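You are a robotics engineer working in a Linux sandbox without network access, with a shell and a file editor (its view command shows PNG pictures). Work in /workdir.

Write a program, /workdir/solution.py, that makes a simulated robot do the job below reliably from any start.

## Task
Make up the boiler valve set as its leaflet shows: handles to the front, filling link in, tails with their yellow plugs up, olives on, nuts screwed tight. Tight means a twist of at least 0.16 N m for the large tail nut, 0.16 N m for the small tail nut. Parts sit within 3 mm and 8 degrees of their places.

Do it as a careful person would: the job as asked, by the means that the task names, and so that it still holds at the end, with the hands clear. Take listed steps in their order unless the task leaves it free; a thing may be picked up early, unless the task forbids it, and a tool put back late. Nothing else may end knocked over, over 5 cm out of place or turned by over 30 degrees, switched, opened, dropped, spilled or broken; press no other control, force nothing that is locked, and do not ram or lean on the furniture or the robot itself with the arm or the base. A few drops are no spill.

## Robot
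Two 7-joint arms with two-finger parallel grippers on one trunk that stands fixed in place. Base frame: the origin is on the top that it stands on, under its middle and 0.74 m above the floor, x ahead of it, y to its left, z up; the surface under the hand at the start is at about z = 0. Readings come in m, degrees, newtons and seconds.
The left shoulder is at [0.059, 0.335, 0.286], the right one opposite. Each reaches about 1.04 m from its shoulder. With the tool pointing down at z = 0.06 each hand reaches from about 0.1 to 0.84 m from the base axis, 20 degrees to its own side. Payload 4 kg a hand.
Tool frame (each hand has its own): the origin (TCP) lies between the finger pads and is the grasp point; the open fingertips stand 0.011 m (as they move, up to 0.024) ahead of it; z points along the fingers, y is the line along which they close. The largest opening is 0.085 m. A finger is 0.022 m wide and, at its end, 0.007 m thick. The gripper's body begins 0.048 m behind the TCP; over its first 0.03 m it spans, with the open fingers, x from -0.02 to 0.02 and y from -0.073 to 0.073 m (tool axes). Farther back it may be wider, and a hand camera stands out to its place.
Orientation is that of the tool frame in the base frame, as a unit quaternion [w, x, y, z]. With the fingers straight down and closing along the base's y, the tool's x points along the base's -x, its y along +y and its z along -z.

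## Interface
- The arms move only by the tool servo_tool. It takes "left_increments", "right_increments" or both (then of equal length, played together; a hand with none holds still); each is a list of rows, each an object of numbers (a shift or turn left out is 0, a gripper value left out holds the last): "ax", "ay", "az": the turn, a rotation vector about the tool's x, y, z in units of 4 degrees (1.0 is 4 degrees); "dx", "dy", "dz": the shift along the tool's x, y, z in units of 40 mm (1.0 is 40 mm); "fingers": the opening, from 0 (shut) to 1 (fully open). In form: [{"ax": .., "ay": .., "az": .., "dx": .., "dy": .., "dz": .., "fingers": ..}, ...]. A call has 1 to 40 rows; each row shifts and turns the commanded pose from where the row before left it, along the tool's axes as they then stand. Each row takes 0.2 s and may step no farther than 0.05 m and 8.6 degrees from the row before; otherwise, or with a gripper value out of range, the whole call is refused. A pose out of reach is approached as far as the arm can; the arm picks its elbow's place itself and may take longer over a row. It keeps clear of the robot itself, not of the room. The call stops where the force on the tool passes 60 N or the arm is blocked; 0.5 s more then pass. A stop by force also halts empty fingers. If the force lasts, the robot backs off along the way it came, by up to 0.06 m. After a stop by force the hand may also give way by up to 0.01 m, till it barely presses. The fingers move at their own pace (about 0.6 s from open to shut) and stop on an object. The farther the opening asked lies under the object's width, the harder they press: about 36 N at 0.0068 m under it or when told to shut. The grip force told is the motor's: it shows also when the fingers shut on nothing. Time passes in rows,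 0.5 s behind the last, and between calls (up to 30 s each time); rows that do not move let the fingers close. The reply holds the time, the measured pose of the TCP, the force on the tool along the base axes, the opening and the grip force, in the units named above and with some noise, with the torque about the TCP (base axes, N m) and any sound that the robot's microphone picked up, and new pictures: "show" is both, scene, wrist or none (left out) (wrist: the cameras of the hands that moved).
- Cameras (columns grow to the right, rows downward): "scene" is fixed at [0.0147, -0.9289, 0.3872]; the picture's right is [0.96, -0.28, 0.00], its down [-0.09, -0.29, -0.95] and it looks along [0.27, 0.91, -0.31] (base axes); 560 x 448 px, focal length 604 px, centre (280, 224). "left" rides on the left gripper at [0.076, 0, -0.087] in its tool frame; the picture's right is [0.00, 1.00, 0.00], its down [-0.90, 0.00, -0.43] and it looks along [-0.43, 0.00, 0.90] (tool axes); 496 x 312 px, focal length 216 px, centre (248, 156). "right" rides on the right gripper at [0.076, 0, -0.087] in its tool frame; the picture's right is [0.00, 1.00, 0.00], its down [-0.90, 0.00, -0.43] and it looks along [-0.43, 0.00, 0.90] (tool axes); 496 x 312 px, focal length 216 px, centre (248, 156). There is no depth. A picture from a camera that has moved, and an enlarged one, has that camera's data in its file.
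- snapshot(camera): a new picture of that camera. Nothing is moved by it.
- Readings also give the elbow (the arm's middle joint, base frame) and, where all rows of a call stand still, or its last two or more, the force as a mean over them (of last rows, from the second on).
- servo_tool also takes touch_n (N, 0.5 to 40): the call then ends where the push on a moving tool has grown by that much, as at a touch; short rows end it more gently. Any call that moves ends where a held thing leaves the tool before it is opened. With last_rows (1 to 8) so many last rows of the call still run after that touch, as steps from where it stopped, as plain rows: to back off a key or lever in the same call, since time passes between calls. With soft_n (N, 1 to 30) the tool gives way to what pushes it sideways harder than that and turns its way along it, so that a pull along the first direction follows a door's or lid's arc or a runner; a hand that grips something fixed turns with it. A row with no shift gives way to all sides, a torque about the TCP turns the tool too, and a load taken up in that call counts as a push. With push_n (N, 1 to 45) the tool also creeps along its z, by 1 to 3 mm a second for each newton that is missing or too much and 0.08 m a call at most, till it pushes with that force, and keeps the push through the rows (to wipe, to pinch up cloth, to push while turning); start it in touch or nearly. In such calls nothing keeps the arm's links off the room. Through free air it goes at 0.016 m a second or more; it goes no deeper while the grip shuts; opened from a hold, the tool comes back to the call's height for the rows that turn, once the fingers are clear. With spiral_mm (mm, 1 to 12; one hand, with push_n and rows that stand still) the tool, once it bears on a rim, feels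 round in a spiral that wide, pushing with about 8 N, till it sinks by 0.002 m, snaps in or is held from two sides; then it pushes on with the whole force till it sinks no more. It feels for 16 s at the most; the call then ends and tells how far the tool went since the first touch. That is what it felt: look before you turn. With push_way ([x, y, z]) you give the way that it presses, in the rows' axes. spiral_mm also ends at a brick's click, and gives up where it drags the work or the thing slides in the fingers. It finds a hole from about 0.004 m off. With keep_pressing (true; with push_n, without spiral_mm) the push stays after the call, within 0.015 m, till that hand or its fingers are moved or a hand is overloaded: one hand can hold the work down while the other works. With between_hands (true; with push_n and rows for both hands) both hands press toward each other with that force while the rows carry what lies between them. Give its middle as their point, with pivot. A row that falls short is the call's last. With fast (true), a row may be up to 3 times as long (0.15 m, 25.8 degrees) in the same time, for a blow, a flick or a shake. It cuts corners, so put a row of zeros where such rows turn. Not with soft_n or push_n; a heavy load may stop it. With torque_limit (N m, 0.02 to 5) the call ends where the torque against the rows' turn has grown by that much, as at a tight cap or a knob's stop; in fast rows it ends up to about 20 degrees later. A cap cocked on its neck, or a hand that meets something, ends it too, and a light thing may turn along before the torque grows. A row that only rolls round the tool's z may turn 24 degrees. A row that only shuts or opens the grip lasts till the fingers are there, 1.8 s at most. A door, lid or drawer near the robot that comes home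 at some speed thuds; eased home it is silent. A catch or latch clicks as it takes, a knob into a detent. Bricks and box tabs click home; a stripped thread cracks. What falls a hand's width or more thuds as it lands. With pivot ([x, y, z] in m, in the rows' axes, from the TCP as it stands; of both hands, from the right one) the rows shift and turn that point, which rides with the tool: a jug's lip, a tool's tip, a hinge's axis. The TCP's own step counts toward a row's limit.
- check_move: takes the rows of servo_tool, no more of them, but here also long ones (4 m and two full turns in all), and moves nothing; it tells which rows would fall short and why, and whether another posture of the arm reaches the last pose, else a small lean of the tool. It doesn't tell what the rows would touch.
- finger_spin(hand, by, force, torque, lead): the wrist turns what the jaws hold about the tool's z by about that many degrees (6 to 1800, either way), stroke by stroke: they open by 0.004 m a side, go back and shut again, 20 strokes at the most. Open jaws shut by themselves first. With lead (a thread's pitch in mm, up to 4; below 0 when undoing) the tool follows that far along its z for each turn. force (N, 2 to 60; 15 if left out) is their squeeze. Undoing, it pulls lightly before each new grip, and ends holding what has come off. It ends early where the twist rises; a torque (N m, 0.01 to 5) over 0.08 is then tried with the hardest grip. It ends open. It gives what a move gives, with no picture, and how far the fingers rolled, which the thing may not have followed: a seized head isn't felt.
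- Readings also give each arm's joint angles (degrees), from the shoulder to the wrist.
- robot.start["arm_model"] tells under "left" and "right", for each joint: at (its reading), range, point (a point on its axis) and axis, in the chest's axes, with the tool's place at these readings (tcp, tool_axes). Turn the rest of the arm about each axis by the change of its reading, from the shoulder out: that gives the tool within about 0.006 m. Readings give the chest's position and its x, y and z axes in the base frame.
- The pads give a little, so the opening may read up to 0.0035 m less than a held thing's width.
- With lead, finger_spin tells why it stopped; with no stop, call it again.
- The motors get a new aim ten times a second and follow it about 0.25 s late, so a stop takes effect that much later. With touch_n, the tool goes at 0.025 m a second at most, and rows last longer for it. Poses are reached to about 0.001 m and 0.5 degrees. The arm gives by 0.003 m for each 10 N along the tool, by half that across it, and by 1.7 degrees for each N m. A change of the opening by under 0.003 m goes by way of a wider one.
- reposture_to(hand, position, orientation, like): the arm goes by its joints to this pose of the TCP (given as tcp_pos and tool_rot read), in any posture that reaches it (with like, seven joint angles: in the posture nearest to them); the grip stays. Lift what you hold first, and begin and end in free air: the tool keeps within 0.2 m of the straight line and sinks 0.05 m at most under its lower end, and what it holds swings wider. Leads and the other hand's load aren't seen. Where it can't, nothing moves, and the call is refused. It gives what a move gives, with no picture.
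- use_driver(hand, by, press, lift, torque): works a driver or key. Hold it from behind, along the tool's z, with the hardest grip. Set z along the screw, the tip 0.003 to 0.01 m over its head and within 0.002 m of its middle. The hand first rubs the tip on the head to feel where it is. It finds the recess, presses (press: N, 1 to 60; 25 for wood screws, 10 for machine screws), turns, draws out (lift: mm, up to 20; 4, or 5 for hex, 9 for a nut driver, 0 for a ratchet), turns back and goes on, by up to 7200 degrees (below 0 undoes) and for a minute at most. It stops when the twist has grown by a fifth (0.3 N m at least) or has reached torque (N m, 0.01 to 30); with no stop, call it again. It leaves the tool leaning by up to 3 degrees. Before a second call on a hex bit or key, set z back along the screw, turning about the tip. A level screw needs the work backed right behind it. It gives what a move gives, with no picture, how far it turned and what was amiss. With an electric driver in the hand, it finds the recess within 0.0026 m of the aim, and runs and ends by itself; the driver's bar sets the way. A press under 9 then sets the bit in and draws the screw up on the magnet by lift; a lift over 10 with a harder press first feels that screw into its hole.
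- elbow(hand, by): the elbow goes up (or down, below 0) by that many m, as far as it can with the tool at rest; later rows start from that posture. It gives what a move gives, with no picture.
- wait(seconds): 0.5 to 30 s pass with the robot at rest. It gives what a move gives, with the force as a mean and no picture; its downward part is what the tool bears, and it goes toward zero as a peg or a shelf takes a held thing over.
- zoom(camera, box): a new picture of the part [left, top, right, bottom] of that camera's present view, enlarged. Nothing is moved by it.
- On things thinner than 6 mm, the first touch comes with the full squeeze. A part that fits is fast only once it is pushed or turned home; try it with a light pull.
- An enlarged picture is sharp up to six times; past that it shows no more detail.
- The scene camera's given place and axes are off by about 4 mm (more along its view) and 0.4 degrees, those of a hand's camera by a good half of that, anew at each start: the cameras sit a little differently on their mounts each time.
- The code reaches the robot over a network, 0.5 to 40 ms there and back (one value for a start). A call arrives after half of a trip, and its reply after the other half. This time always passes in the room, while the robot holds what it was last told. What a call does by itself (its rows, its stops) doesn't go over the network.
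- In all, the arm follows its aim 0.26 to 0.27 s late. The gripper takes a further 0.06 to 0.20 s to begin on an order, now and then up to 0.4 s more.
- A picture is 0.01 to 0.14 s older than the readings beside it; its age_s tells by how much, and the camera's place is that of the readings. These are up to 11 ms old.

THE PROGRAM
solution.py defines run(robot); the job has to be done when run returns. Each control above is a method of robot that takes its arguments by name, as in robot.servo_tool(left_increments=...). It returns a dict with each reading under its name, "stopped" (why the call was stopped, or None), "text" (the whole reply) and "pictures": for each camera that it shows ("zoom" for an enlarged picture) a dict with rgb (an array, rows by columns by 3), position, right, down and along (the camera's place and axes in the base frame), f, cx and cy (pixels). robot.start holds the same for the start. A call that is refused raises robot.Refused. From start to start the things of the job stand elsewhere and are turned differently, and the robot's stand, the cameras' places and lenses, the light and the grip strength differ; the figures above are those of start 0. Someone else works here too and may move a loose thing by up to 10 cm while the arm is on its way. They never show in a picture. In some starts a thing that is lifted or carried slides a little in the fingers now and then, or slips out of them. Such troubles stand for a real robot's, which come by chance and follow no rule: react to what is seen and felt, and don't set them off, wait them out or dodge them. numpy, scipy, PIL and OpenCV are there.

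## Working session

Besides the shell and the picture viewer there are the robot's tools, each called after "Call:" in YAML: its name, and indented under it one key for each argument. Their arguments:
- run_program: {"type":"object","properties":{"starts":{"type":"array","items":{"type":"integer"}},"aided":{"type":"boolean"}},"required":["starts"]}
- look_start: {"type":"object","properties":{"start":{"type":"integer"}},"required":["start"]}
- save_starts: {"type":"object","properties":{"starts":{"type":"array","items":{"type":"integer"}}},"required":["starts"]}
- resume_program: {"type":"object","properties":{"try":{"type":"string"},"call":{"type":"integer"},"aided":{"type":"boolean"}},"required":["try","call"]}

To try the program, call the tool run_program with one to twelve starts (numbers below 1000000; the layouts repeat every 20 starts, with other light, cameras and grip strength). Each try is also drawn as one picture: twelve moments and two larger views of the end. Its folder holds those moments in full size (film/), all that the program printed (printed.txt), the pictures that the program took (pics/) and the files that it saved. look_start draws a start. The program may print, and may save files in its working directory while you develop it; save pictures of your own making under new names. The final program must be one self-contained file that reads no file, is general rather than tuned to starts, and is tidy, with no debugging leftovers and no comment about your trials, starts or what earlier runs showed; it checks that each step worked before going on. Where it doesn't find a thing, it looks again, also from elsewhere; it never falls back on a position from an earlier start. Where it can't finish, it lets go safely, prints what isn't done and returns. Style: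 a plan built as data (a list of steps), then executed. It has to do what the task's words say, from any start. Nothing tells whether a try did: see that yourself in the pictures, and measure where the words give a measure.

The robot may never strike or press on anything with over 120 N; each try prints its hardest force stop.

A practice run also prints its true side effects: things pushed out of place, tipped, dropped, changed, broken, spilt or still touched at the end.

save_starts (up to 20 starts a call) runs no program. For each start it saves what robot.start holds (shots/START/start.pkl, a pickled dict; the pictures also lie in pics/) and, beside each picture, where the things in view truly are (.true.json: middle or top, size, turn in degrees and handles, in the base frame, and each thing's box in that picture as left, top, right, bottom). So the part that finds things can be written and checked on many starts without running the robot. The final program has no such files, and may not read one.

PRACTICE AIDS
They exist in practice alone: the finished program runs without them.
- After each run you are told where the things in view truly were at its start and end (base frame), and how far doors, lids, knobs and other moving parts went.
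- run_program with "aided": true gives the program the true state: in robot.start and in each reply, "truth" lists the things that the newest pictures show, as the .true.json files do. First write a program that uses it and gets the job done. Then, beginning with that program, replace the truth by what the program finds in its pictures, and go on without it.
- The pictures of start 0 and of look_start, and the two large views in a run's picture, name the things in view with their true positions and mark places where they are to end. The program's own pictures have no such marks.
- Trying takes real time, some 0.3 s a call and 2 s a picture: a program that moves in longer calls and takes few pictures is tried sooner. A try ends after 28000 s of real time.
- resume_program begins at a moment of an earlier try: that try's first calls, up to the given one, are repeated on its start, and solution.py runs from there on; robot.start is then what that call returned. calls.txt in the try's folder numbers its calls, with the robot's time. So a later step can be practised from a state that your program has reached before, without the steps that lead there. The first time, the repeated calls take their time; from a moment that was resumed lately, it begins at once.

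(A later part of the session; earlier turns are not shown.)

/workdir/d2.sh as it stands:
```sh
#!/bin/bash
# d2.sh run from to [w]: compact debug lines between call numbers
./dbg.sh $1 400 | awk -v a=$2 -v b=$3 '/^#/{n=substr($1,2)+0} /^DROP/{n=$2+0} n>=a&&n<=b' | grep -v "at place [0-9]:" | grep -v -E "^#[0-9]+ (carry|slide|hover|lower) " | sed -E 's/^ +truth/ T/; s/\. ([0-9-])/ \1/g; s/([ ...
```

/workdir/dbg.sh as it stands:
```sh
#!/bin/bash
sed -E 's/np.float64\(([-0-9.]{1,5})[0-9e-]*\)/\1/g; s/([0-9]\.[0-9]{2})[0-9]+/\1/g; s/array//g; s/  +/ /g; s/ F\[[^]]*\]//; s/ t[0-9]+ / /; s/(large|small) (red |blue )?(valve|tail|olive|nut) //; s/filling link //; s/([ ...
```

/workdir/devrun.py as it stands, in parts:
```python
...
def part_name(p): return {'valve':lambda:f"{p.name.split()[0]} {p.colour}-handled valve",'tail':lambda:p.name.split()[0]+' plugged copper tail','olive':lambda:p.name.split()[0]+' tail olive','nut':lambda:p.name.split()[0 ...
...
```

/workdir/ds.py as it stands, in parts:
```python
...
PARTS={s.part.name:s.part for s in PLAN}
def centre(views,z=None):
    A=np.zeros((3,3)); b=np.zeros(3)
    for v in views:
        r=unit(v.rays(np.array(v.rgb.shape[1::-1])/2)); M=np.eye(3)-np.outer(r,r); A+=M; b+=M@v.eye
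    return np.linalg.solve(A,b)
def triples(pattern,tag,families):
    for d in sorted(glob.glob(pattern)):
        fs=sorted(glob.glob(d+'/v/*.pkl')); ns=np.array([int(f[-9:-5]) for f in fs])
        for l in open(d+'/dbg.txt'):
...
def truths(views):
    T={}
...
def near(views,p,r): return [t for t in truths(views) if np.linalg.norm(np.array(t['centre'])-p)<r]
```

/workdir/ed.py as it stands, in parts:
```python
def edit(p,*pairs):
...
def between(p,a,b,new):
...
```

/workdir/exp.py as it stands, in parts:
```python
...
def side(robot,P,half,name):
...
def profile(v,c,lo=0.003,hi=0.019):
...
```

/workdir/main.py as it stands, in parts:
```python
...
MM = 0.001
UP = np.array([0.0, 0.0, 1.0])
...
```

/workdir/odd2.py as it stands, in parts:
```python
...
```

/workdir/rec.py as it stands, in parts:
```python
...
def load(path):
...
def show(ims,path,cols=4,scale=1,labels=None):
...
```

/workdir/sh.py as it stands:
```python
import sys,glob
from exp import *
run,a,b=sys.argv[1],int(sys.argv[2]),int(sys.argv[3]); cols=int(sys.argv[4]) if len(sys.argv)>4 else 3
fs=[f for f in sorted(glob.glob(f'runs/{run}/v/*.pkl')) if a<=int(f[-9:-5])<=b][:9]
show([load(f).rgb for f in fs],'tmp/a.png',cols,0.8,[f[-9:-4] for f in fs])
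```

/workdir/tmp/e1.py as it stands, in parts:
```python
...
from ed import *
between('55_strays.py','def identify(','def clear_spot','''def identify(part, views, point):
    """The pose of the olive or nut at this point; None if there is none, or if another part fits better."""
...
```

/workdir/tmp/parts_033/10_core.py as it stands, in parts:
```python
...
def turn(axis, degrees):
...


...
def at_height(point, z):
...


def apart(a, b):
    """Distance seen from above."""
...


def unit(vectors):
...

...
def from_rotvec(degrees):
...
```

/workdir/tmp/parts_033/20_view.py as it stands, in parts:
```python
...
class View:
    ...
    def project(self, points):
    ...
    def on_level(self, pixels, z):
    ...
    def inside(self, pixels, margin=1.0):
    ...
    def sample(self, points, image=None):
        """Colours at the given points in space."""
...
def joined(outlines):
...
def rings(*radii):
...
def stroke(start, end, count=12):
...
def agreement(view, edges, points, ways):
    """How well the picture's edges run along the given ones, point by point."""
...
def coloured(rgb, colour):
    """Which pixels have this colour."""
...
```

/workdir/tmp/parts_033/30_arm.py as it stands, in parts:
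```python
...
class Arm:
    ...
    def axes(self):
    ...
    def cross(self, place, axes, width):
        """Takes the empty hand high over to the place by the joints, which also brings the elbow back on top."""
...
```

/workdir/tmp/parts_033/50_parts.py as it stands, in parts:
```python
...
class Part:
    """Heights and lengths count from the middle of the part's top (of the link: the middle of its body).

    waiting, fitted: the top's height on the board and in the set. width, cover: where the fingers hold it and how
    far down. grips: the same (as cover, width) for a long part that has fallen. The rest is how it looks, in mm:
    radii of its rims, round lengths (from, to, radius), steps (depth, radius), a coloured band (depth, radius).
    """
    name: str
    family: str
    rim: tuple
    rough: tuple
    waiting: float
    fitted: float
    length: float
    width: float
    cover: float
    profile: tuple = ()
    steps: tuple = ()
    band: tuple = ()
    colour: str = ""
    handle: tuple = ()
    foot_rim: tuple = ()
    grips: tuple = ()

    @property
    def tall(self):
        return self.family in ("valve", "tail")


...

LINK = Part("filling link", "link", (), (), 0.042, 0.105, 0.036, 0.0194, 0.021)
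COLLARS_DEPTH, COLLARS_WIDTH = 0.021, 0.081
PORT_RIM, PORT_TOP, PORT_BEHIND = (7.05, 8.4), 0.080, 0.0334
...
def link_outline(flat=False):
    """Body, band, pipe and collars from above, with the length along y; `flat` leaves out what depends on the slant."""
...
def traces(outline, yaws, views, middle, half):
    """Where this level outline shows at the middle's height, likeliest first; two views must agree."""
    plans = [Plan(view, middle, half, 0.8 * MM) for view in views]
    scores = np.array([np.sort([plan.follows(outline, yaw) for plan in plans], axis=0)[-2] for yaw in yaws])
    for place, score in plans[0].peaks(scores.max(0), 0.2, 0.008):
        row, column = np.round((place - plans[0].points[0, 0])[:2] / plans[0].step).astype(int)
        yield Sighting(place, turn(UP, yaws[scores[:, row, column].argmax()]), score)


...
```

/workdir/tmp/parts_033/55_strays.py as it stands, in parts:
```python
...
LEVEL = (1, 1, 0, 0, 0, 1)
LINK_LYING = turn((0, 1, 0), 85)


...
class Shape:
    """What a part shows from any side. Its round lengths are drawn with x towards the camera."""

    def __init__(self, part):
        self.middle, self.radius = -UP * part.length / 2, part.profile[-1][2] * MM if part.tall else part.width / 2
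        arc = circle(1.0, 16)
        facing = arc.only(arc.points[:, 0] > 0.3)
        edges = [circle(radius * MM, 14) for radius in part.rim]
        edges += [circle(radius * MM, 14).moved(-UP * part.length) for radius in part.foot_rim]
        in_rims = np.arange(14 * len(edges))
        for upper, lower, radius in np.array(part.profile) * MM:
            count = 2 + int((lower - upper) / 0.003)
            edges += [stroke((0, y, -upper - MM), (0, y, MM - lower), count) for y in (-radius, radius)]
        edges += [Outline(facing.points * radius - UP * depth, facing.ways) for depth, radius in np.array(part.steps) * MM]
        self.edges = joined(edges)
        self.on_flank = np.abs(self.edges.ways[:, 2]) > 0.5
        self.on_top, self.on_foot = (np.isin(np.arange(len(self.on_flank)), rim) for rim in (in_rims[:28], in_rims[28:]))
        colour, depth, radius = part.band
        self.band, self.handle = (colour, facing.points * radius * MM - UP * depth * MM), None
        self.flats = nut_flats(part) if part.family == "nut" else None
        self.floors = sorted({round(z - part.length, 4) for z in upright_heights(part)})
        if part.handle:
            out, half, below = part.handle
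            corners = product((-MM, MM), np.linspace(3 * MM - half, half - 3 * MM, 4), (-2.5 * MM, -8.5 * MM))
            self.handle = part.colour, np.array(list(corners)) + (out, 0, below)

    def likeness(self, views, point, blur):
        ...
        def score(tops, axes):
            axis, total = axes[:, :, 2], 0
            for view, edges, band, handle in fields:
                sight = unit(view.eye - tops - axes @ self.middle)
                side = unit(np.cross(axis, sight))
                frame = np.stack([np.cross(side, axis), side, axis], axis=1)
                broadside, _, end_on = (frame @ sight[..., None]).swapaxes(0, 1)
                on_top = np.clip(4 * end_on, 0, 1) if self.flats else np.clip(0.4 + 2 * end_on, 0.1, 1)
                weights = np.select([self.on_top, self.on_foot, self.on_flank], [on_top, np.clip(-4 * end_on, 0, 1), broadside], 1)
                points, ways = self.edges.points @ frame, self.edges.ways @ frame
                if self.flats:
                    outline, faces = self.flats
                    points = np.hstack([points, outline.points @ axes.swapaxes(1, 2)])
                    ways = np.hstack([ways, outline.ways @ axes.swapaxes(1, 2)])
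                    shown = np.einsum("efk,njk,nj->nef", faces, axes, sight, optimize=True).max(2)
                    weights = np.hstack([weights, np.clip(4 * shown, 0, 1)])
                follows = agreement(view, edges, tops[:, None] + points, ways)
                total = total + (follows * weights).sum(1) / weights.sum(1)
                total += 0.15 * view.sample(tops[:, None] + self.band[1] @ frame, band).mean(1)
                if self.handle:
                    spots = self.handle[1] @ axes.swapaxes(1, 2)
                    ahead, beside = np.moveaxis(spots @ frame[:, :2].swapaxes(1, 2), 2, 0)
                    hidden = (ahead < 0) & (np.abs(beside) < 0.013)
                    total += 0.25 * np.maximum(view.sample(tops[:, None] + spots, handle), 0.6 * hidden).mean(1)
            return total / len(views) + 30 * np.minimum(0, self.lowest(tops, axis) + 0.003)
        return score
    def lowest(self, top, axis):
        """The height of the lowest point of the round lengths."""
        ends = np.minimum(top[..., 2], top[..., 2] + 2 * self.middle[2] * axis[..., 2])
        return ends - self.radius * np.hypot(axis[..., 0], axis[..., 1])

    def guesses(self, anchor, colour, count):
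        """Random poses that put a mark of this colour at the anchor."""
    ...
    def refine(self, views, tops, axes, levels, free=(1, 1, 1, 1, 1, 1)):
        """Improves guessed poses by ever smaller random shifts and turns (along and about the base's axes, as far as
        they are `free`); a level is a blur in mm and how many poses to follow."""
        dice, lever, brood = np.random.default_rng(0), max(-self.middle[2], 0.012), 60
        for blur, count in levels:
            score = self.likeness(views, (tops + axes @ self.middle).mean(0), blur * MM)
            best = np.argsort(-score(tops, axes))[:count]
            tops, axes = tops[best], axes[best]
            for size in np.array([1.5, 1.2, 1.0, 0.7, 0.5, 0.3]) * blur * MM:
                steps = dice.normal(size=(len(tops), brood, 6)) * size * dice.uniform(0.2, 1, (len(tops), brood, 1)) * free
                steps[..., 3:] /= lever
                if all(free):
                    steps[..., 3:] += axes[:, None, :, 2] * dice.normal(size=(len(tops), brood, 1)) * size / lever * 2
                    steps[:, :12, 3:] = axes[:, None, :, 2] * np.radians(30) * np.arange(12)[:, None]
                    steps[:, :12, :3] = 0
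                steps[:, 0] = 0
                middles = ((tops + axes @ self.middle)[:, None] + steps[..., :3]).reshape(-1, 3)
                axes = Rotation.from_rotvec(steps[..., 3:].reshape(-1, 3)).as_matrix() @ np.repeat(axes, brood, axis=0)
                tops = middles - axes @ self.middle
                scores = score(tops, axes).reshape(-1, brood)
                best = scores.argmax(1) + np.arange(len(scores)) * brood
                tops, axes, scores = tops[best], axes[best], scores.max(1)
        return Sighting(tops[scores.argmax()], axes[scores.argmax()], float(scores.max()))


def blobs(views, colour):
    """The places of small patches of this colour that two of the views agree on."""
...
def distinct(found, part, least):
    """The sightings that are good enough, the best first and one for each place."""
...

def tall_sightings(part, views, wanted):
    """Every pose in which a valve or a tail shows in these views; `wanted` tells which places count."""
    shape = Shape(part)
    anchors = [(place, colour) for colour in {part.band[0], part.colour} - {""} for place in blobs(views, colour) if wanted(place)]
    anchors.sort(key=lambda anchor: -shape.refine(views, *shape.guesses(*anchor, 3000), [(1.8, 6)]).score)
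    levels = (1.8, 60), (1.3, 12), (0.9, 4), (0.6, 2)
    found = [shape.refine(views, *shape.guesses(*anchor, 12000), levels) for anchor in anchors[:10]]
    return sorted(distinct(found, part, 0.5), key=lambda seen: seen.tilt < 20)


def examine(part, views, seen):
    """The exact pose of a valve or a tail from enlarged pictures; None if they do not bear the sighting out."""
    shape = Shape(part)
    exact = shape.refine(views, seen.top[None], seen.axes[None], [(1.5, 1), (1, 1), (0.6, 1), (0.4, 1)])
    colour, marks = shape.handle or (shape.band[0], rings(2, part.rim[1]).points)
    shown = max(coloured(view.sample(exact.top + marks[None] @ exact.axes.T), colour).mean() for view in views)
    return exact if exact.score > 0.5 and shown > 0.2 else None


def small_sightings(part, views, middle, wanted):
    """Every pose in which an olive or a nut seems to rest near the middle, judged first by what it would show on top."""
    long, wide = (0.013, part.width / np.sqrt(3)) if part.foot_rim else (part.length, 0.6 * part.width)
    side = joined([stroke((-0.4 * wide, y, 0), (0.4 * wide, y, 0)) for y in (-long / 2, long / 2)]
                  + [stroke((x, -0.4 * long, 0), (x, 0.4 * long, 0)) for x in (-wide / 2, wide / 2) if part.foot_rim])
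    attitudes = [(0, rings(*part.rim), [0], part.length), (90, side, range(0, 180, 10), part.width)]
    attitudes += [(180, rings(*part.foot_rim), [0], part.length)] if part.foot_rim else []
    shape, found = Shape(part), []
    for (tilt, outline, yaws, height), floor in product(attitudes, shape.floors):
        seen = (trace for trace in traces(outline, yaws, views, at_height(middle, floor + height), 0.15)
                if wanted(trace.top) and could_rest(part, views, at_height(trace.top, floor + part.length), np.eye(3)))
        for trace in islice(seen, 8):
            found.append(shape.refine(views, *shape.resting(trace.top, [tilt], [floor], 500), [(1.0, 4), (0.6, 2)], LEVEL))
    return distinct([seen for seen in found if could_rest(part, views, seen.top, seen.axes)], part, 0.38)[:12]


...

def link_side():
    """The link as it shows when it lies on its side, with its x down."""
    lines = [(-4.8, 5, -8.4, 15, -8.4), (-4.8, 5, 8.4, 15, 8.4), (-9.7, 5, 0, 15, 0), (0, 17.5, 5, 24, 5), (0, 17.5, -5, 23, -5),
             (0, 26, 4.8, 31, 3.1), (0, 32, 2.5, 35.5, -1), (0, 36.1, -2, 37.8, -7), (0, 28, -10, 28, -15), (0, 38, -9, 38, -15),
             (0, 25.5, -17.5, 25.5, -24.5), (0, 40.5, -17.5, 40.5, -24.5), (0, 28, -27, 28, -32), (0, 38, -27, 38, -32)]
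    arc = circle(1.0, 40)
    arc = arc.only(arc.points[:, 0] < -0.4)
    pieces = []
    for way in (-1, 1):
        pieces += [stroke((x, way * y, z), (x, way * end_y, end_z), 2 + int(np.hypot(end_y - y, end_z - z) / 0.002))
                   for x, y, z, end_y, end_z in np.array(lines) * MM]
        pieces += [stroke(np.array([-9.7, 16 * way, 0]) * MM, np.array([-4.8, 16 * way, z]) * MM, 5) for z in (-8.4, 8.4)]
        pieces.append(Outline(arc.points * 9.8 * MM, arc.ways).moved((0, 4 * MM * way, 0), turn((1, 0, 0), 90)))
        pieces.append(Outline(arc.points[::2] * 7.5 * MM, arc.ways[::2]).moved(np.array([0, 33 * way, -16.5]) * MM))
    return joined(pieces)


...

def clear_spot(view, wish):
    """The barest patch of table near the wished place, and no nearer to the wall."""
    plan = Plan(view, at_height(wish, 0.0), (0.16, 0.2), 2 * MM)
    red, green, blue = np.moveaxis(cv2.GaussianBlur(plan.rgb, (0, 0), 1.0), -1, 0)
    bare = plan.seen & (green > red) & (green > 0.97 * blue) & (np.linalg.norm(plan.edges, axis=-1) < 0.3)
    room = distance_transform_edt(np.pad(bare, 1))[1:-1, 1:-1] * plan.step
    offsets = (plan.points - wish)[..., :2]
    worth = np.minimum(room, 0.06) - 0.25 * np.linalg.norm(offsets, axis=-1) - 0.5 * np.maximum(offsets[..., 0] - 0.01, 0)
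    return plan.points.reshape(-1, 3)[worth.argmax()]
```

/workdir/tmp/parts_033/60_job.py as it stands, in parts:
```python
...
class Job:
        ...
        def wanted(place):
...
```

View /workdir/tmp/a.png

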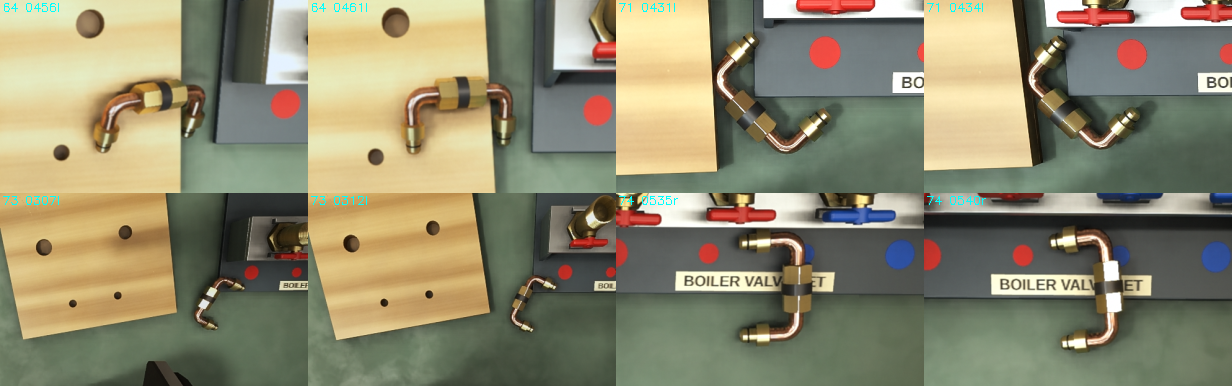

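```bash
cd /workdir && cat ds.py t21.py; python3 - <<'EOF'
from exp import *
v=load(sorted(__import__('glob').glob('runs/033_start75/v/018*.pkl'))[0])
print([t for t in v.truth if 'small blue' in t['name']])
EOF
./d2.sh 033_start70 329 495;  ./d2.sh 033_start67 316 495; grep -rl "check_move" runs/*/calls.txt | head -3
```

```text
"""dev: labelled triples of views from the runs"""
from exp import *
import glob,re,main
from devrun import part_name
PARTS={s.part.name:s.part for s in PLAN}
def centre(views,z=None):
    A=np.zeros((3,3)); b=np.zeros(3)
    for v in views:
        r=unit(v.rays(np.array(v.rgb.shape[1::-1])/2)); M=np.eye(3)-np.outer(r,r); A+=M; b+=M@v.eye
    return np.linalg.solve(A,b)
def triples(pattern,tag,families):
    for d in sorted(glob.glob(pattern)):
        fs=sorted(glob.glob(d+'/v/*.pkl')); ns=np.array([int(f[-9:-5]) for f in fs])
        for l in open(d+'/dbg.txt'):
            m=re.match(r'#(\d+) t\d+ (.*?) '+tag+' ',l)
            if m and m.group(2) in PARTS and PARTS[m.group(2)].family in families:
                k=np.searchsorted(ns,int(m.group(1)),'right')
                yield d[5:],int(m.group(1)),PARTS[m.group(2)],fs[max(0,k-3):k],l
def truths(views):
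    T={}
    for v in views:
        for t in v.truth or []: T[(t['name'],tuple(np.round(np.array(t['centre'])/0.006)))]=t
    return list(T.values())
def near(views,p,r): return [t for t in truths(views) if np.linalg.norm(np.array(t['centre'])-p)<r]
from ds import *
from odd2 import cases
import sys,time
seen=set(); k=0; half=int(sys.argv[1])
def one(tag,part,views,p,T):
    global k
    me=[t for t in T if t['name']==part_name(part) and apart(t['centre'],p)<0.15 and -0.01<t['centre'][2]<0.06]
    key=(tag.split('#')[0],part.name,tuple(tuple(np.round(np.array(t['centre'])/0.02)) for t in me))
    if key in seen or not me: return
    seen.add(key); k+=1
    if k%2!=half: return
    t0=time.process_time(); F=small_sightings(part,views,p,lambda q:True)
    s=f'{tag} {part.name} n{len(F)} {time.process_time()-t0:.0f}s'
    for t in me:
        r=[i for i,f in enumerate(F) if apart(f.top-f.axes[:,2]*part.length/2,t['centre'])<0.007]
        s+=f" | z{t['centre'][2]*1000:.0f} t{t['tilt']} "+(f'rank{r[0]} {F[r[0]].score:.2f}' if r else f"MISS {t['centre']}")
    print(s,flush=True)
for d,n,part,fs,l in triples('runs/03[12]_*','strays',['olive','nut']):
    views=[load(f) for f in fs]; m=re.search(r'\(array\(\[([^\]]*)\]',l); p=np.array([float(x) for x in m.group(1).split(',')])/1000
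    one(f'{d[-2:]}#{n}',part,views,p,truths(views))
for d,t,p,wide,close in cases():
    if p.family!='link' and (p.family=='olive' or t['tilt']>10): one(d[-2:]+'#',p,wide[0],wide[1],[t])
[{'name': 'small blue-handled valve', 'centre': [0.27, -0.069, 0.032], 'size': [0.038, 0.067, 0.087], 'yaw': -90.0, 'tilt': 83, 'foot_top_z': [-0.006, 0.071]}]

DROP 329 floL [215 259 192]
#329 trouble w0 dropped
#342 confirm w39 ([223, 230, 42], None)  T [[230, 220, 26], 85)]
#351 confirm w39 ([222, 230, 42], None)
#351 trouble w39 the filling link is not to be seen standing on its board
#368 strays [([221, 232, 26], 85, 0.34), ([222, 230, 36], 0, 0.28)]
#379 examined w85 ([221, 231, 26], 85, 0.47)
#386 rescue w85 ([230, 218, 32], 126, 14)
#390 gripped w81 err[ 8 -11 0.5] yaw-144 tilt86
#395 set down w81 (99, 46, [1.22, -0.72, -3.96])
#414 strays [([528, 319, 17], 85, 0.31)]  T [[520, 308, 9], 85)]
#429 examined w85 ([528, 319, 9 ], 85, 0.41)
#432 rescue w85 ([512, 300, 16], 50, -24)
#441 gripped w81 err[ -8 -11 0.5] yaw139 tilt85
#446 set down w81 (61, 30, [-1. , -1.39, 1.67])
#465 strays [([513, 303, 44], 0, 0.32)]  T [[515, 304, 23], 0)]
#480 examined w85 ([514, 304, 36], 0, 0.48)
#483 confirm w39 ([514, 304, 36], ([0.51, 0 , 0.04], 30.42))
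#489 gripped w19 err[0 0 0. ] yaw120 tilt1
#495 target w19 ([318, -85, 80], 0.09, 0.58) err[ 0 0 -0.1] yaw90 tilt1

DROP 316 floL [266 332 177]
#316 trouble w0 dropped
#321 trouble w9 the right arm did not get through: out of reach
#323 trouble w9 the right arm did not get through: out of reach
#335 confirm w39 ([282, 345, 42], None)  T [[295, 357, 26], 85)]
#344 confirm w39 ([281, 344, 42], None)
#344 trouble w39 the filling link is not to be seen standing on its board
#365 strays [([283, 347, 26], 85, 0.28), ([280, 346, 36], 0, 0.24)]
#380 examined w85 ([283, 348, 26], 85, 0.42)
#387 rescue w85 ([300, 362, 31], -142, 8)
#396 gripped w81 err[10 9 0.5] yaw-52 tilt86
#401 set down w81 (93, -101, [0 , 2.13, -3 ])
#418 strays [([574, 377, 17], 85, 0.37)]  T [[577, 391, 9], 85)]
#433 examined w85 ([574, 376, 9 ], 85, 0.45)
#434 rescue w85 ([578, 400, 17], -100, -28)
#439 gripped w81 err[ 2 14 0.5] yaw-10 tilt86
#444 set down w81 (57, -100, [0.99, 0.72, 3 ])
#463 strays [([578, 391, 36], 0, 0.35)]  T [[578, 392, 23], 0)]
#478 examined w85 ([578, 391, 36], 0, 0.46)
#483 confirm w38 ([578, 391, 36], ([0.58, 0.39, 0.04], 80.20))
#488 gripped w19 err[-0 0 0. ] yaw-10 tilt0
```

```bash
cd /workdir && cat > t22.py <<'EOF'
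"""offline: recall of the wide search for long parts.  t22.py half [families]"""
from ds import *
import sys,time,os
def cases(fams):
    if not os.path.exists('tmp/long.pkl'):
        out=[];seen={}
        for d,n,part,fs,l in triples('runs/03[123]_*','strays',['valve','tail','link']):
            views=[load(f) for f in fs]; m=re.search(r'\(array\(\[([^\]]*)\]',l); p=np.array([float(x) for x in m.group(1).split(',')])/1000
            me=[t for t in truths(views) if t['name']==part_name(part) and -0.01<t['centre'][2]<0.056 and sum(v.inside(v.project(np.array(t['centre'])),15) for v in views)>=2 and (t['tilt']>10 or apart(t['centre'],p)<0.1)]
            for t in me[:1]:
                key=(d,part.name,tuple(np.round(np.array(t['centre'])/0.015))); seen[key]=seen.get(key,0)+1
                if seen[key]<=(2 if d[:3]=='033' and t['centre'][0]<0.45 else 1): out.append((f'{d[1:3]}_{d[-2:]}#{n}',part.name,fs,p,t))
        pickle.dump(out,open('tmp/long.pkl','wb'))
    return [(tag,PARTS[name],fs,p,t) for tag,name,fs,p,t in pickle.load(open('tmp/long.pkl','rb')) if PARTS[name].family in fams]
if __name__=='__main__':
    C=cases(sys.argv[2].split(',')); hit=0; T=0; nf=0; N=0; low=[]
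    for k,(tag,part,fs,p,t) in enumerate(C):
        if k%2!=int(sys.argv[1]): continue
        views=[load(f) for f in fs]; t0=time.process_time(); F=tall_sightings(part,views,lambda q:q[2]<0.075); T+=time.process_time()-t0; N+=1
        r=[f for f in F if np.linalg.norm(f.top-f.axes[:,2]*part.length/2-t['centre'])<0.016 and abs(f.tilt-t['tilt'])<14]
        nf+=len(F)-len(r[:1])
        if r: hit+=1; low.append(round(r[0].score,2))
        else: print('MISS',tag,part.name,t['centre'],t['tilt'],[(np.round((f.top-f.axes[:,2]*part.length/2)*1000).tolist(),round(f.tilt),round(f.score,2)) for f in F[:2]],flush=True)
    print('hits',hit,'of',N,'false',nf,'cpu %.1f'%(T/N),sorted(low)[:10])
EOF
export OMP_NUM_THREADS=1 OPENBLAS_NUM_THREADS=1; python3 -c "
from t22 import *
for f in('valve','tail','link'): print(f,len(cases([f])))"; (python3 t22.py 0 valve,tail > tmp/o0.txt 2>&1 & python3 t22.py 1 valve,tail > tmp/o1.txt 2>&1; wait); cat tmp/o0.txt tmp/o1.txt
```

```text
valve 100
tail 40
link 25
MISS 31_43#418 small tail [0.589, -0.442, 0.046] 0 []
MISS 31_43#543 small tail [0.511, -0.367, 0.02] 107 []
MISS 31_46#1088 small tail [0.487, -0.344, 0.021] 109 []
MISS 31_46#1312 small tail [0.574, -0.498, 0.046] 0 []
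MISS 31_47#910 small blue valve [0.447, 0.265, 0.049] 0 []
MISS 31_49#680 small tail [0.573, -0.446, 0.046] 0 []
MISS 32_59#540 small tail [0.399, -0.245, 0.02] 108 []
MISS 32_59#1261 small tail [0.592, -0.358, 0.046] 0 [([514.0, -216.0, 78.0], 92, 0.51)]
MISS 33_64#187 small blue valve [0.501, 0.245, 0.027] 119 []
MISS 33_66#248 large blue valve [0.703, 0.223, 0.017] 90 []
MISS 33_67#819 small tail [0.251, 0.022, 0.013] 98 []
MISS 33_75#213 small blue valve [0.27, -0.069, 0.032] 83 []
hits 58 of 70 false 9 cpu 7.1 [0.53, 0.54, 0.54, 0.55, 0.55, 0.55, 0.57, 0.58, 0.58, 0.6]
MISS 31_43#493 small tail [0.456, -0.351, 0.051] 0 []
MISS 31_49#763 small tail [0.388, -0.362, 0.051] 0 [([323.0, -442.0, 31.0], 91, 0.67)]
MISS 32_53#475 small red valve [0.685, 0.399, 0.017] 96 []
MISS 32_59#745 small tail [0.595, -0.358, 0.046] 0 []
MISS 33_69#1226 small tail [0.564, -0.437, 0.046] 0 []
MISS 33_72#565 large tail [0.57, -0.452, 0.046] 0 [([538.0, -305.0, 44.0], 90, 0.62)]
MISS 33_75#181 small blue valve [0.27, -0.069, 0.032] 83 []
MISS 33_75#1025 large tail [0.555, -0.457, 0.046] 0 []
hits 62 of 70 false 5 cpu 7.0 [0.5, 0.53, 0.53, 0.54, 0.54, 0.55, 0.56, 0.56, 0.57, 0.57]
```

```bash
cd /workdir && cat > t23.py <<'EOF'
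from t22 import *
want=sys.argv[1:]; ims=[];lab=[]
for tag,part,fs,p,t in cases(['valve','tail','link']):
    if tag in want:
        c=np.array(t['centre']); views=[load(f) for f in fs]
        print(tag,{col:[np.round((b-c)*1000).astype(int).tolist() for b in blobs(views,col) if np.linalg.norm(b-c)<0.06] for col in {part.band[0],part.colour}-{''}})
        for v in views:
            u=v.project(c).astype(int); im=np.pad(v.rgb,((70,70),(70,70),(0,0))); ims.append(im[u[1]:u[1]+140,u[0]:u[0]+140]); lab.append(tag)
show(ims,'tmp/a.png',9,1,lab)
EOF
python3 t23.py "31_43#418" "31_43#543" "31_46#1088" "32_59#540" "33_64#187" "33_67#819" "33_75#213" "33_69#1226" "33_72#565" "32_53#475" "31_47#910" "33_75#1025"
```

```text
31_43#418 {'yellow': [[-1, -1, 41]]}
31_43#543 {'yellow': [[45, -3, -13], [-14, 20, -5], [-14, 58, -1], [-18, -3, 56], [-17, 37, 42], [-35, 2, -16]]}
31_46#1088 {'yellow': [[-11, -26, -14], [44, 1, -14], [-48, 1, -6]]}
31_47#910 {'green': [], 'blue': [[-29, 3, 15]]}
32_53#475 {'red': [[12, 15, 6]], 'green': [[-15, -7, 6]]}
32_59#540 {'yellow': [[-13, -27, -7], [-40, 2, -2], [-55, -8, 5], [44, 9, -13], [-35, -7, -20]]}
33_64#187 {'green': [[-10, -2, 12]], 'blue': [[4, -32, 6]]}
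33_67#819 {'yellow': [[-46, -1, -9]]}
33_69#1226 {'yellow': [[0, 0, 41]]}
33_72#565 {'yellow': [[0, 0, 41]]}
33_75#213 {'green': [[17, -3, 0], [15, 4, -19], [17, 1, -8]], 'blue': [[23, -34, -24], [-17, -15, -23], [-17, 15, -23], [25, -16, 16]]}
33_75#1025 {'yellow': [[0, 0, 42]]}
```

View /workdir/tmp/a.png

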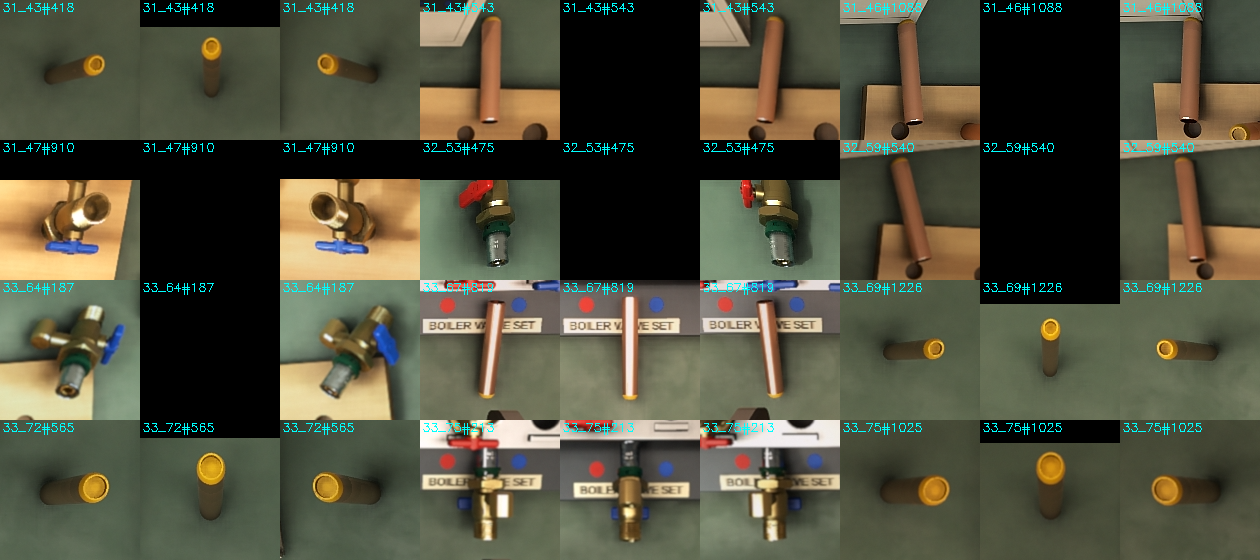

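```bash
cd /workdir && cat ed.py && python3 - <<'EOF'
from ed import *
edit('50_parts.py',
('''    radii of its rims, round lengths (from, to, radius), steps (depth, radius), a coloured band (depth, radius).
''','''    radii of its rims, round lengths (from, to, radius) and steps (depth, radius) along it, a coloured band (depth,
    radius), and round lengths that branch off (one end, the other end, radius).
'''),
('''    grips: tuple = ()

''','''    grips: tuple = ()
    branches: tuple = ()

'''),
('''LINK = Part("filling link", "link", (), (), 0.042, 0.105, 0.036, 0.0194, 0.021)
''','''LINK = Part("filling link", "link", (), (), 0.042, 0.105, 0.036, 0.0194, 0.021,
            ((-25, -16.5, 5), (-15, -5, 8.9), (-4, 4, 9.8), (5, 15, 8.9), (16.5, 25, 5)),
            ((-16, 8.9), (-4, 9.8), (4, 9.8), (16, 8.9)), ("brass", 10, 8.9),
            branches=tuple(((0, way * y, z), (0, way * end_y, end_z), radius) for way in (-1, 1) for y, z, end_y, end_z, radius in (
                (28, -1.2, 31.8, -5, 5), (33, -9, 33, -15, 5), (33, -17.5, 33, -24.5, 7.5), (33, -27, 33, -32, 5))))
'''),
('''    """Where this level outline shows at the middle's height, likeliest first; two views must agree."""''',
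 '''    """Where this level outline shows at the middle's height, likeliest first; of several views, two must agree."""'''),
('''axis=0)[-2] for yaw in yaws])''','''axis=0)[-2:][0] for yaw in yaws])'''))
edit('55_strays.py',
('''LINK_LYING = turn((0, 1, 0), 85)
''','''WIDE_LEVELS = ((1.8, 60), (1.3, 12), (0.9, 4), (0.6, 2))
'''),
('''    """What a part shows from any side. Its round lengths are drawn with x towards the camera."""

    def __init__(self, part):
        self.middle, self.radius = -UP * part.length / 2, part.profile[-1][2] * MM if part.tall else part.width / 2
''','''    """What a part shows from any side. Its round lengths, along its `spine` axis, are drawn with x towards the camera."""

    def __init__(self, part):
        self.spine, self.length = (1, 0.0) if part is LINK else (2, part.length)
        self.middle, self.radius = -UP * self.length / 2, part.profile[-1][2] * MM if part.tall else part.width / 2
        self.lever = 0.03 if part is LINK else max(part.length / 2, 0.012)
'''),
('''        self.floors = sorted(''','''        self.branches = joined(stroke(np.array(one) * MM, np.array(other) * MM, 3) for one, other, _ in part.branches * 2) if part.branches else None
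        self.flanks = np.repeat([way * radius * MM for way in (-1, 1) for *_, radius in part.branches], 3)
        self.floors = sorted('''),
('''            axis, total = axes[:, :, 2], 0''','''            axis, total = axes[:, :, self.spine], 0'''),
('''                follows = agreement(''','''                if self.branches:
                    along = self.branches.ways @ axes.swapaxes(1, 2)
                    across = np.cross(along, sight[:, None])
                    points = np.hstack([points, self.branches.points @ axes.swapaxes(1, 2) + unit(across) * self.flanks[:, None]])
                    ways, weights = np.hstack([ways, along]), np.hstack([weights, np.linalg.norm(across, axis=-1)])
                follows = agreement('''),
('''top[..., 2] + 2 * self.middle[2] * axis[..., 2])''','''top[..., 2] - self.length * axis[..., 2])'''),
('''        dice, lever, brood = np.random.default_rng(0), max(-self.middle[2], 0.012), 60
''','''        dice, brood = np.random.default_rng(0), 60
        place = (tops + axes @ self.middle).mean(0)
        views = [view for view in views if view.inside(view.project(place), 8)] or views
'''),
('''                steps[..., 3:] /= lever
                if all(free):
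                    steps[..., 3:] += axes[:, None, :, 2] * dice.normal(size=(len(tops), brood, 1)) * size / lever * 2
                    steps[:, :12, 3:] = axes[:, None, :, 2] * np.radians(30) * np.arange(12)[:, None]
''','''                if all(free):
                    steps[..., 3:] += axes[:, None, :, self.spine] * dice.normal(size=(len(tops), brood, 1)) * size * 2
                    steps[:, :12, 3:] = axes[:, None, :, self.spine] * np.radians(30) * np.arange(12)[:, None] * self.lever
'''),
('''                axes = Rotation.from_rotvec(steps[..., 3:].reshape(-1, 3))''','''                axes = Rotation.from_rotvec(steps[..., 3:].reshape(-1, 3) / self.lever)'''))
between('55_strays.py','def tall_sightings','def small_sightings','''def tall_sightings(part, views, wanted):
    """Every pose in which a valve or a tail seems to be in these views; `wanted` tells which places count."""
    shape = Shape(part)
    anchors = [(place, colour) for colour in {part.band[0], part.colour} - {""} for place in blobs(views, colour) if wanted(place)]
    anchors.sort(key=lambda anchor: -shape.refine(views, *shape.guesses(*anchor, 3000), [(1.8, 6)]).score)
    return distinct([shape.refine(views, *shape.guesses(*anchor, 12000), WIDE_LEVELS) for anchor in anchors[:10]], part, 0.38)[:4]


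def link_sightings(views, middle, wanted):
    """Every pose in which the link seems to be near the middle, starting from where a view shows something like its bar."""
    shape, dice, count, found = Shape(LINK), np.random.default_rng(0), 4000, []
    for view in views:
        bars = traces(link_outline(flat=True), range(-90, 90, 6), [view], at_height(middle, 0.025), 0.15)
        for bar in islice((bar for bar in bars if wanted(bar.top)), 5):
            tops = view.on_level(view.project(bar.top), dice.uniform(0.009, 0.06, (count, 1))) + dice.normal(size=(count, 3)) * MM
            angles = np.c_[dice.normal(bar.yaw, 3, count), dice.normal(0, 10, count), dice.uniform(0, 360, count)]
            found.append(shape.refine(views, tops, Rotation.from_euler("ZXY", angles, degrees=True).as_matrix(), WIDE_LEVELS[1:]))
    return distinct(found, LINK, 0.3)[:3]


def examine(part, views, seen):
    """The exact pose of a valve, a tail or the link from enlarged pictures; None if they do not bear the sighting out."""
    shape = Shape(part)
    exact = shape.refine(views, np.tile(seen.top, (6, 1)), np.tile(seen.axes, (6, 1, 1)), [(1.5, 6), (1, 4), (0.6, 2), (0.4, 1)])
    colour, marks = shape.handle or (shape.band[0], rings(2, part.profile[0][2]).points)
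    shown = max(coloured(view.sample(exact.top + marks[None] @ exact.axes.T), colour).mean() for view in views)
    return exact if exact.score > 0.5 and shown > 0.2 else None


''')
between('55_strays.py','def link_side','def clear_spot','')
EOF
python3 build.py; sed -i 's/F=tall_sightings(part,views,lambda q:q\[2\]<0.075)/F=tall_sightings(part,views,lambda q:q[2]<0.1) if part.tall else link_sightings(views,p,lambda q:True)/; s/abs(f.tilt-t\[.tilt.\])<14\]/abs(f.tilt-t["tilt"])<14]; fal+=[round(f.score,2) for f in F if not any(f is x for x in r) and f.top[2]<0.08]/; s/low=\[\]/low=[]; fal=[]/; s/sorted(low)\[:10\])/sorted(low)[:10],sorted(fal)[-14:])/' t22.py
export OMP_NUM_THREADS=1 OPENBLAS_NUM_THREADS=1; (python3 t22.py 0 link > tmp/o0.txt 2>&1 & python3 t22.py 1 link > tmp/o1.txt 2>&1; wait); cat tmp/o0.txt tmp/o1.txt
```

```text
def edit(p,*pairs):
    s=open('/workdir/parts/'+p).read()
    for a,b in pairs:
        assert s.count(a)==1,(s.count(a),a); s=s.replace(a,b)
    open('/workdir/parts/'+p,'w').write(s)
def between(p,a,b,new):
    s=open('/workdir/parts/'+p).read(); i=s.index(a); j=s.index(b,i) if b else len(s)
    open('/workdir/parts/'+p,'w').write(s[:i]+new+s[j:])
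MISS 32_56#253 filling link [0.279, 0.262, 0.026] 85 [([281.0, 262.0, 20.0], 69, 0.54)]
MISS 33_67#514 filling link [0.449, 0.17, 0.009] 85 [([450.0, 171.0, -2.0], 47, 0.55)]
MISS 33_73#359 filling link [0.25, 0.128, 0.012] 91 [([251.0, 126.0, 5.0], 62, 0.52)]
hits 10 of 13 false 6 cpu 4.6 [0.51, 0.51, 0.52, 0.52, 0.53, 0.57, 0.58, 0.59, 0.6, 0.62] [0.3, 0.31, 0.31, 0.52, 0.54, 0.55]
MISS 33_70#414 filling link [0.52, 0.308, 0.009] 85 [([518.0, 307.0, 4.0], 69, 0.56)]
MISS 33_73#317 filling link [0.25, 0.128, 0.012] 91 [([251.0, 125.0, 5.0], 64, 0.51)]
hits 10 of 12 false 8 cpu 4.8 [0.49, 0.51, 0.56, 0.56, 0.57, 0.57, 0.59, 0.59, 0.59, 0.6] [0.3, 0.31, 0.31, 0.31, 0.34, 0.36, 0.51, 0.56]
```

```bash
cd /workdir && cat > t24.py <<'EOF'
"""offline: wide search, then examine on the close-ups that were taken.  t24.py half families"""
from ds import *
import sys,time,os,main
fams=sys.argv[2].split(','); wide={}; k=0; seen={}
for d,n,part,fs,l in triples('runs/03[23]_*','strays',fams):
    m=re.search(r'\(array\(\[([^\]]*)\]',l); wide.setdefault(d,[]).append((n,fs,np.array([float(x) for x in m.group(1).split(',')])/1000))
pos=[];neg=[]
for d,n,part,fs,l in triples('runs/03[23]_*','examined',fams):
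    views=[load(f) for f in fs]; c=centre(views)
    key=(d,part.name,tuple(np.round(c/0.02))); seen[key]=seen.get(key,0)+1
    if seen[key]>1: continue
    k+=1
    if k%2!=int(sys.argv[1]): continue
    _,wf,p=[w for w in wide[d] if w[0]<n][-1]; W=[load(f) for f in wf]
    w=lambda q:np.linalg.norm(q-c)<0.06
    F=tall_sightings(part,W,w) if part.tall else link_sightings(W,p,w)
    me=[t for t in near(views,c,0.035) if t['name']==part_name(part)]; tag=f'{d[1:3]}_{d[-2:]}#{n} {part.name}'
    if not F:
        if me: print('NOWIDE',tag)
        continue
    e=examine(part,views,F[0])
    if me:
        t=me[0]
        if e is None: print('REJ',tag,t['tilt'],round(F[0].score,2)); continue
        err=np.linalg.norm(e.top-e.axes[:,2]*(part.length/2 if part.tall else 0.013)-t['centre'])*1000; pos.append(round(e.score,2))
        if abs(e.tilt-t['tilt'])>5 or err>(11 if part.handle else 2.5): print('OFF',tag,t['tilt'],round(e.tilt),'%.1f'%err,round(e.score,2))
    elif e: print('FALSE',tag,np.round(e.top*1000),round(e.tilt),round(e.score,2),[t['name'] for t in near(views,c,0.05)])
    else: neg.append(1)
print(len(pos),sorted(pos)[:12],'neg ok',len(neg))
EOF
export OMP_NUM_THREADS=1 OPENBLAS_NUM_THREADS=1; (python3 t24.py 0 link,valve,tail > tmp/o0.txt 2>&1 & python3 t24.py 1 link,valve,tail > tmp/o1.txt 2>&1; wait); cat tmp/o0.txt tmp/o1.txt
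```

```text
OFF 32_56#268 filling link 85 63 5.7 0.61
OFF 32_61#363 filling link 0 10 2.4 0.59
OFF 33_69#1093 small tail 99 96 4.8 0.55
OFF 33_70#480 filling link 0 8 2.1 0.56
OFF 33_71#434 filling link 95 66 6.8 0.55
OFF 33_73#542 filling link 91 49 9.2 0.56
REJ 33_75#693 large tail 90 0.53
56 [0.54, 0.55, 0.55, 0.56, 0.56, 0.59, 0.59, 0.6, 0.61, 0.62, 0.62, 0.62] neg ok 5
OFF 32_61#267 filling link 85 36 12.1 0.58
OFF 33_67#796 small tail 98 95 4.8 0.52
OFF 33_70#429 filling link 85 41 10.2 0.57
OFF 33_73#332 filling link 91 50 8.9 0.55
OFF 33_74#1096 filling link 75 34 9.5 0.51
REJ 33_75#755 large tail 90 0.54
60 [0.51, 0.52, 0.55, 0.57, 0.58, 0.58, 0.61, 0.61, 0.62, 0.62, 0.63, 0.63] neg ok 1
```

```bash
cd /workdir && export OMP_NUM_THREADS=1 OPENBLAS_NUM_THREADS=1; (python3 t22.py 0 valve,tail > tmp/o0.txt 2>&1 & python3 t22.py 1 valve,tail > tmp/o1.txt 2>&1; wait); cat tmp/o0.txt tmp/o1.txt
```

```text
hits 70 of 70 false 70 cpu 7.3 [0.49, 0.5, 0.54, 0.55, 0.55, 0.56, 0.58, 0.58, 0.6, 0.61] [0.54, 0.55, 0.61, 0.61, 0.63, 0.63, 0.63, 0.64, 0.67, 0.67, 0.67, 0.69, 0.71, 0.79]
hits 70 of 70 false 70 cpu 7.1 [0.49, 0.5, 0.53, 0.54, 0.54, 0.55, 0.56, 0.56, 0.57, 0.59] [0.55, 0.55, 0.56, 0.58, 0.6, 0.62, 0.62, 0.66, 0.67, 0.69, 0.7, 0.7, 0.71, 0.74]
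```

```bash
cd /workdir && python3 - <<'EOF'
from ed import *
edit('55_strays.py',
('''            return total / len(views) + 30 * np.minimum(0, self.lowest(tops, axis) + 0.003)''',
'''            lowest = self.lowest(tops, axis)
            if self.branches:
                lowest = np.minimum(lowest, tops[:, 2] + (axes[:, 2] @ self.branches.points.T).min(1) - 0.006)
            return total / len(views) + 30 * np.minimum(0, lowest + 0.003)'''))
EOF
python3 build.py; export OMP_NUM_THREADS=1 OPENBLAS_NUM_THREADS=1; (python3 t24.py 0 link > tmp/o0.txt 2>&1 & python3 t24.py 1 link > tmp/o1.txt 2>&1; wait); cat tmp/o0.txt tmp/o1.txt; ./d2.sh 033_start75 663 1060 | head -30; python3 sh.py 033_start75 680 693
```

```text
OFF 32_61#363 filling link 0 10 2.2 0.59
OFF 33_67#579 filling link 0 10 2.8 0.6
10 [0.52, 0.54, 0.57, 0.59, 0.59, 0.6, 0.61, 0.62, 0.62, 0.65] neg ok 0
OFF 32_61#267 filling link 85 71 4.1 0.57
OFF 33_70#480 filling link 0 8 2.1 0.56
10 [0.54, 0.56, 0.56, 0.57, 0.58, 0.62, 0.62, 0.62, 0.63, 0.63] neg ok 0

DROP 663 ltpX [310 -44 241]
#663 trouble w0 dropped
#669 seated w41 
#682 strays [([178, 98, 16], 86, 0.53)]  T [[314, -132, 133], 30), [226, 96, 11], 90)]
#693 examined w85 
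#704 confirm w41 ([330, -323, 97], None)
#707 confirm w41 ([399, -376, 97], None)
#710 confirm w41 ([384, -469, 97], None)
#721 confirm w41 ([330, -324, 97], None)
#726 confirm w41 ([384, -469, 97], None)
#726 trouble w41 the large tail is not to be seen standing on its board
#744 strays [([178, 98, 16], 86, 0.54)]
#755 examined w85 
#766 confirm w42 ([330, -323, 97], None)
#775 confirm w42 ([330, -323, 97], None)
#780 confirm w42 ([384, -469, 97], None)
#783 confirm w42 ([399, -377, 97], None)
#798 strays []
#813 strays [([536, -223, 45], 89, 0.51)]
#828 examined w84 
#839 strays []
#854 strays []
#869 strays [([543, -317, 44], 90, 0.52)]
#884 examined w84 
#895 strays []
#910 strays []
#925 strays []
#936 strays []
#951 strays []
```

View /workdir/tmp/a.png

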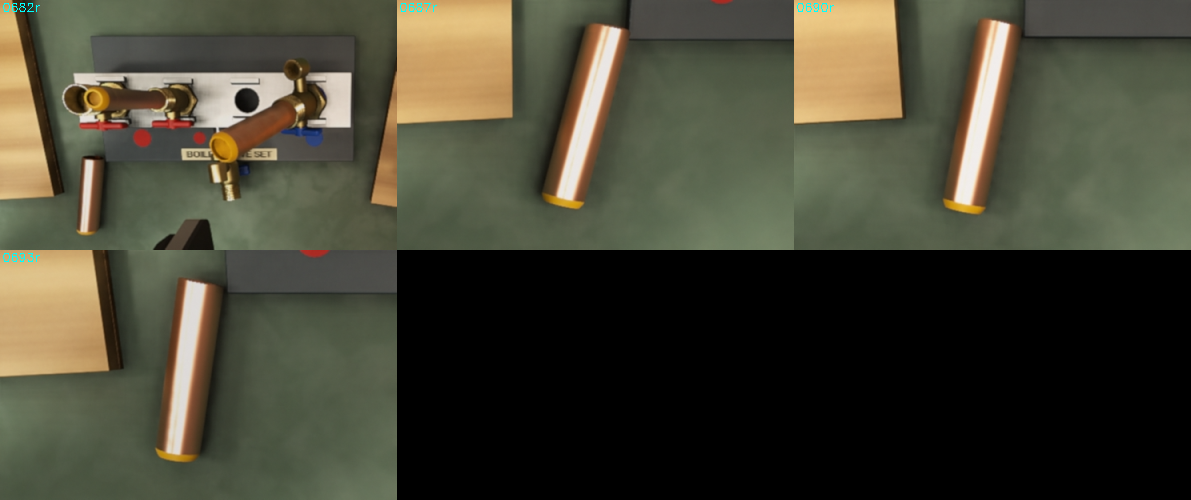

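```bash
cd /workdir && ./d2.sh 033_start75 570 663 | tail -22; cat > t25.py <<'EOF'
from ds import *
views=[load(f'runs/033_start75/v/{n:04d}r.pkl') for n in (687,690,693)]; part=PARTS['large tail']; sh=Shape(part)
t=[t for t in truths(views) if t['name']==part_name(part) and t['tilt']==90][0]; print(t)
for z in (0.011,0.016):
  for yaw in (175,):
    ax=turn(UP,yaw)@turn((0,1,0),90); top=at_height(t['centre'],z)+ax[:,2]*0.046
    for lv in ([(1.5,6),(1,4),(0.6,2),(0.4,1)],[(0.6,2),(0.4,1)]):
        e=sh.refine(views,np.tile(top,(6,1)),np.tile(ax,(6,1,1)),lv); print(z,e.top*1000,round(e.tilt),round(e.score,2),[round(coloured(v.sample(e.top+rings(2,11).points[None]@e.axes.T),'yellow').mean(),2) for v in views])
print(views[0].sample(e.top[None,None]-e.axes[:,2]*0.001),cv2.cvtColor(views[0].sample(e.top[None,None]-e.axes[:,2]*0.001),cv2.COLOR_RGB2HSV))
EOF
python3 t25.py
```

```text
#573 strays []  T [[270, -69, 32], 83)]
#573 trouble w84 the small blue valve is not to be seen
DEAD at place 3
#588 confirm w35 ([409, -298, 97], ([0.41, -0 , 0 ], 0.0))  T [[410, -299, 51], 0), [400, -360, 51], 0)]
#592 gripped w14 err[ 0 -0 -0.] yaw-99 tilt0
#598 target w14 ([335, -37, 103], 0.05, 0.66) err[0 0 0.8] yaw-99 tilt0
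#608 down w14 -0.23
#613 seated w34 ([-0.26, -0.56, 0. ], 0.0)
#618 confirm w41 ([379, -481, 97], ([0.38, -0.48, 0 ], 0.0))  T [[380, -482, 51], 0), [390, -421, 51], 0)]
#626 gripped w21 err[ 0 -0 0. ] yaw-99 tilt0
#632 target w21 ([335, -169, 103], 0.05, 0.64) err[0 0 0.6] yaw-99 tilt0
#641 down w21 0.24
#646 seated w41 ([0 , -0.11, 0. ], 0.0)
#651 confirm w41 ([389, -420, 97], ([0.39, -0.42, 0 ], 0.0))  T [[336, -169, 135], 0), [390, -421, 51], 0)]
#656 gripped w22 err[-0 0 -0. ] yaw-99 tilt0
DROP 663 ltpX [310 -44 241]
#663 trouble w0 dropped
{'name': 'large plugged copper tail', 'centre': [0.226, 0.096, 0.011], 'size': [0.022, 0.022, 0.092], 'yaw': 78.0, 'tilt': 90, 'foot_top_z': [-0.004, 0.026]}
0.011 [180.13 105.24  11.36] 90 0.62 [np.float64(0.78), np.float64(0.69), np.float64(0.61)]
0.011 [179.98 105.15  12.28] 88 0.61 [np.float64(0.77), np.float64(0.72), np.float64(0.61)]
0.016 [180.19 105.35  11.02] 90 0.62 [np.float64(0.77), np.float64(0.7), np.float64(0.61)]
0.016 [179.01  99.96  11.36] 88 0.46 [np.float64(0.72), np.float64(0.72), np.float64(0.69)]
[[[213.3  158.22  18.28]]] [[[ 43.05   0.91 213.3 ]]]
```

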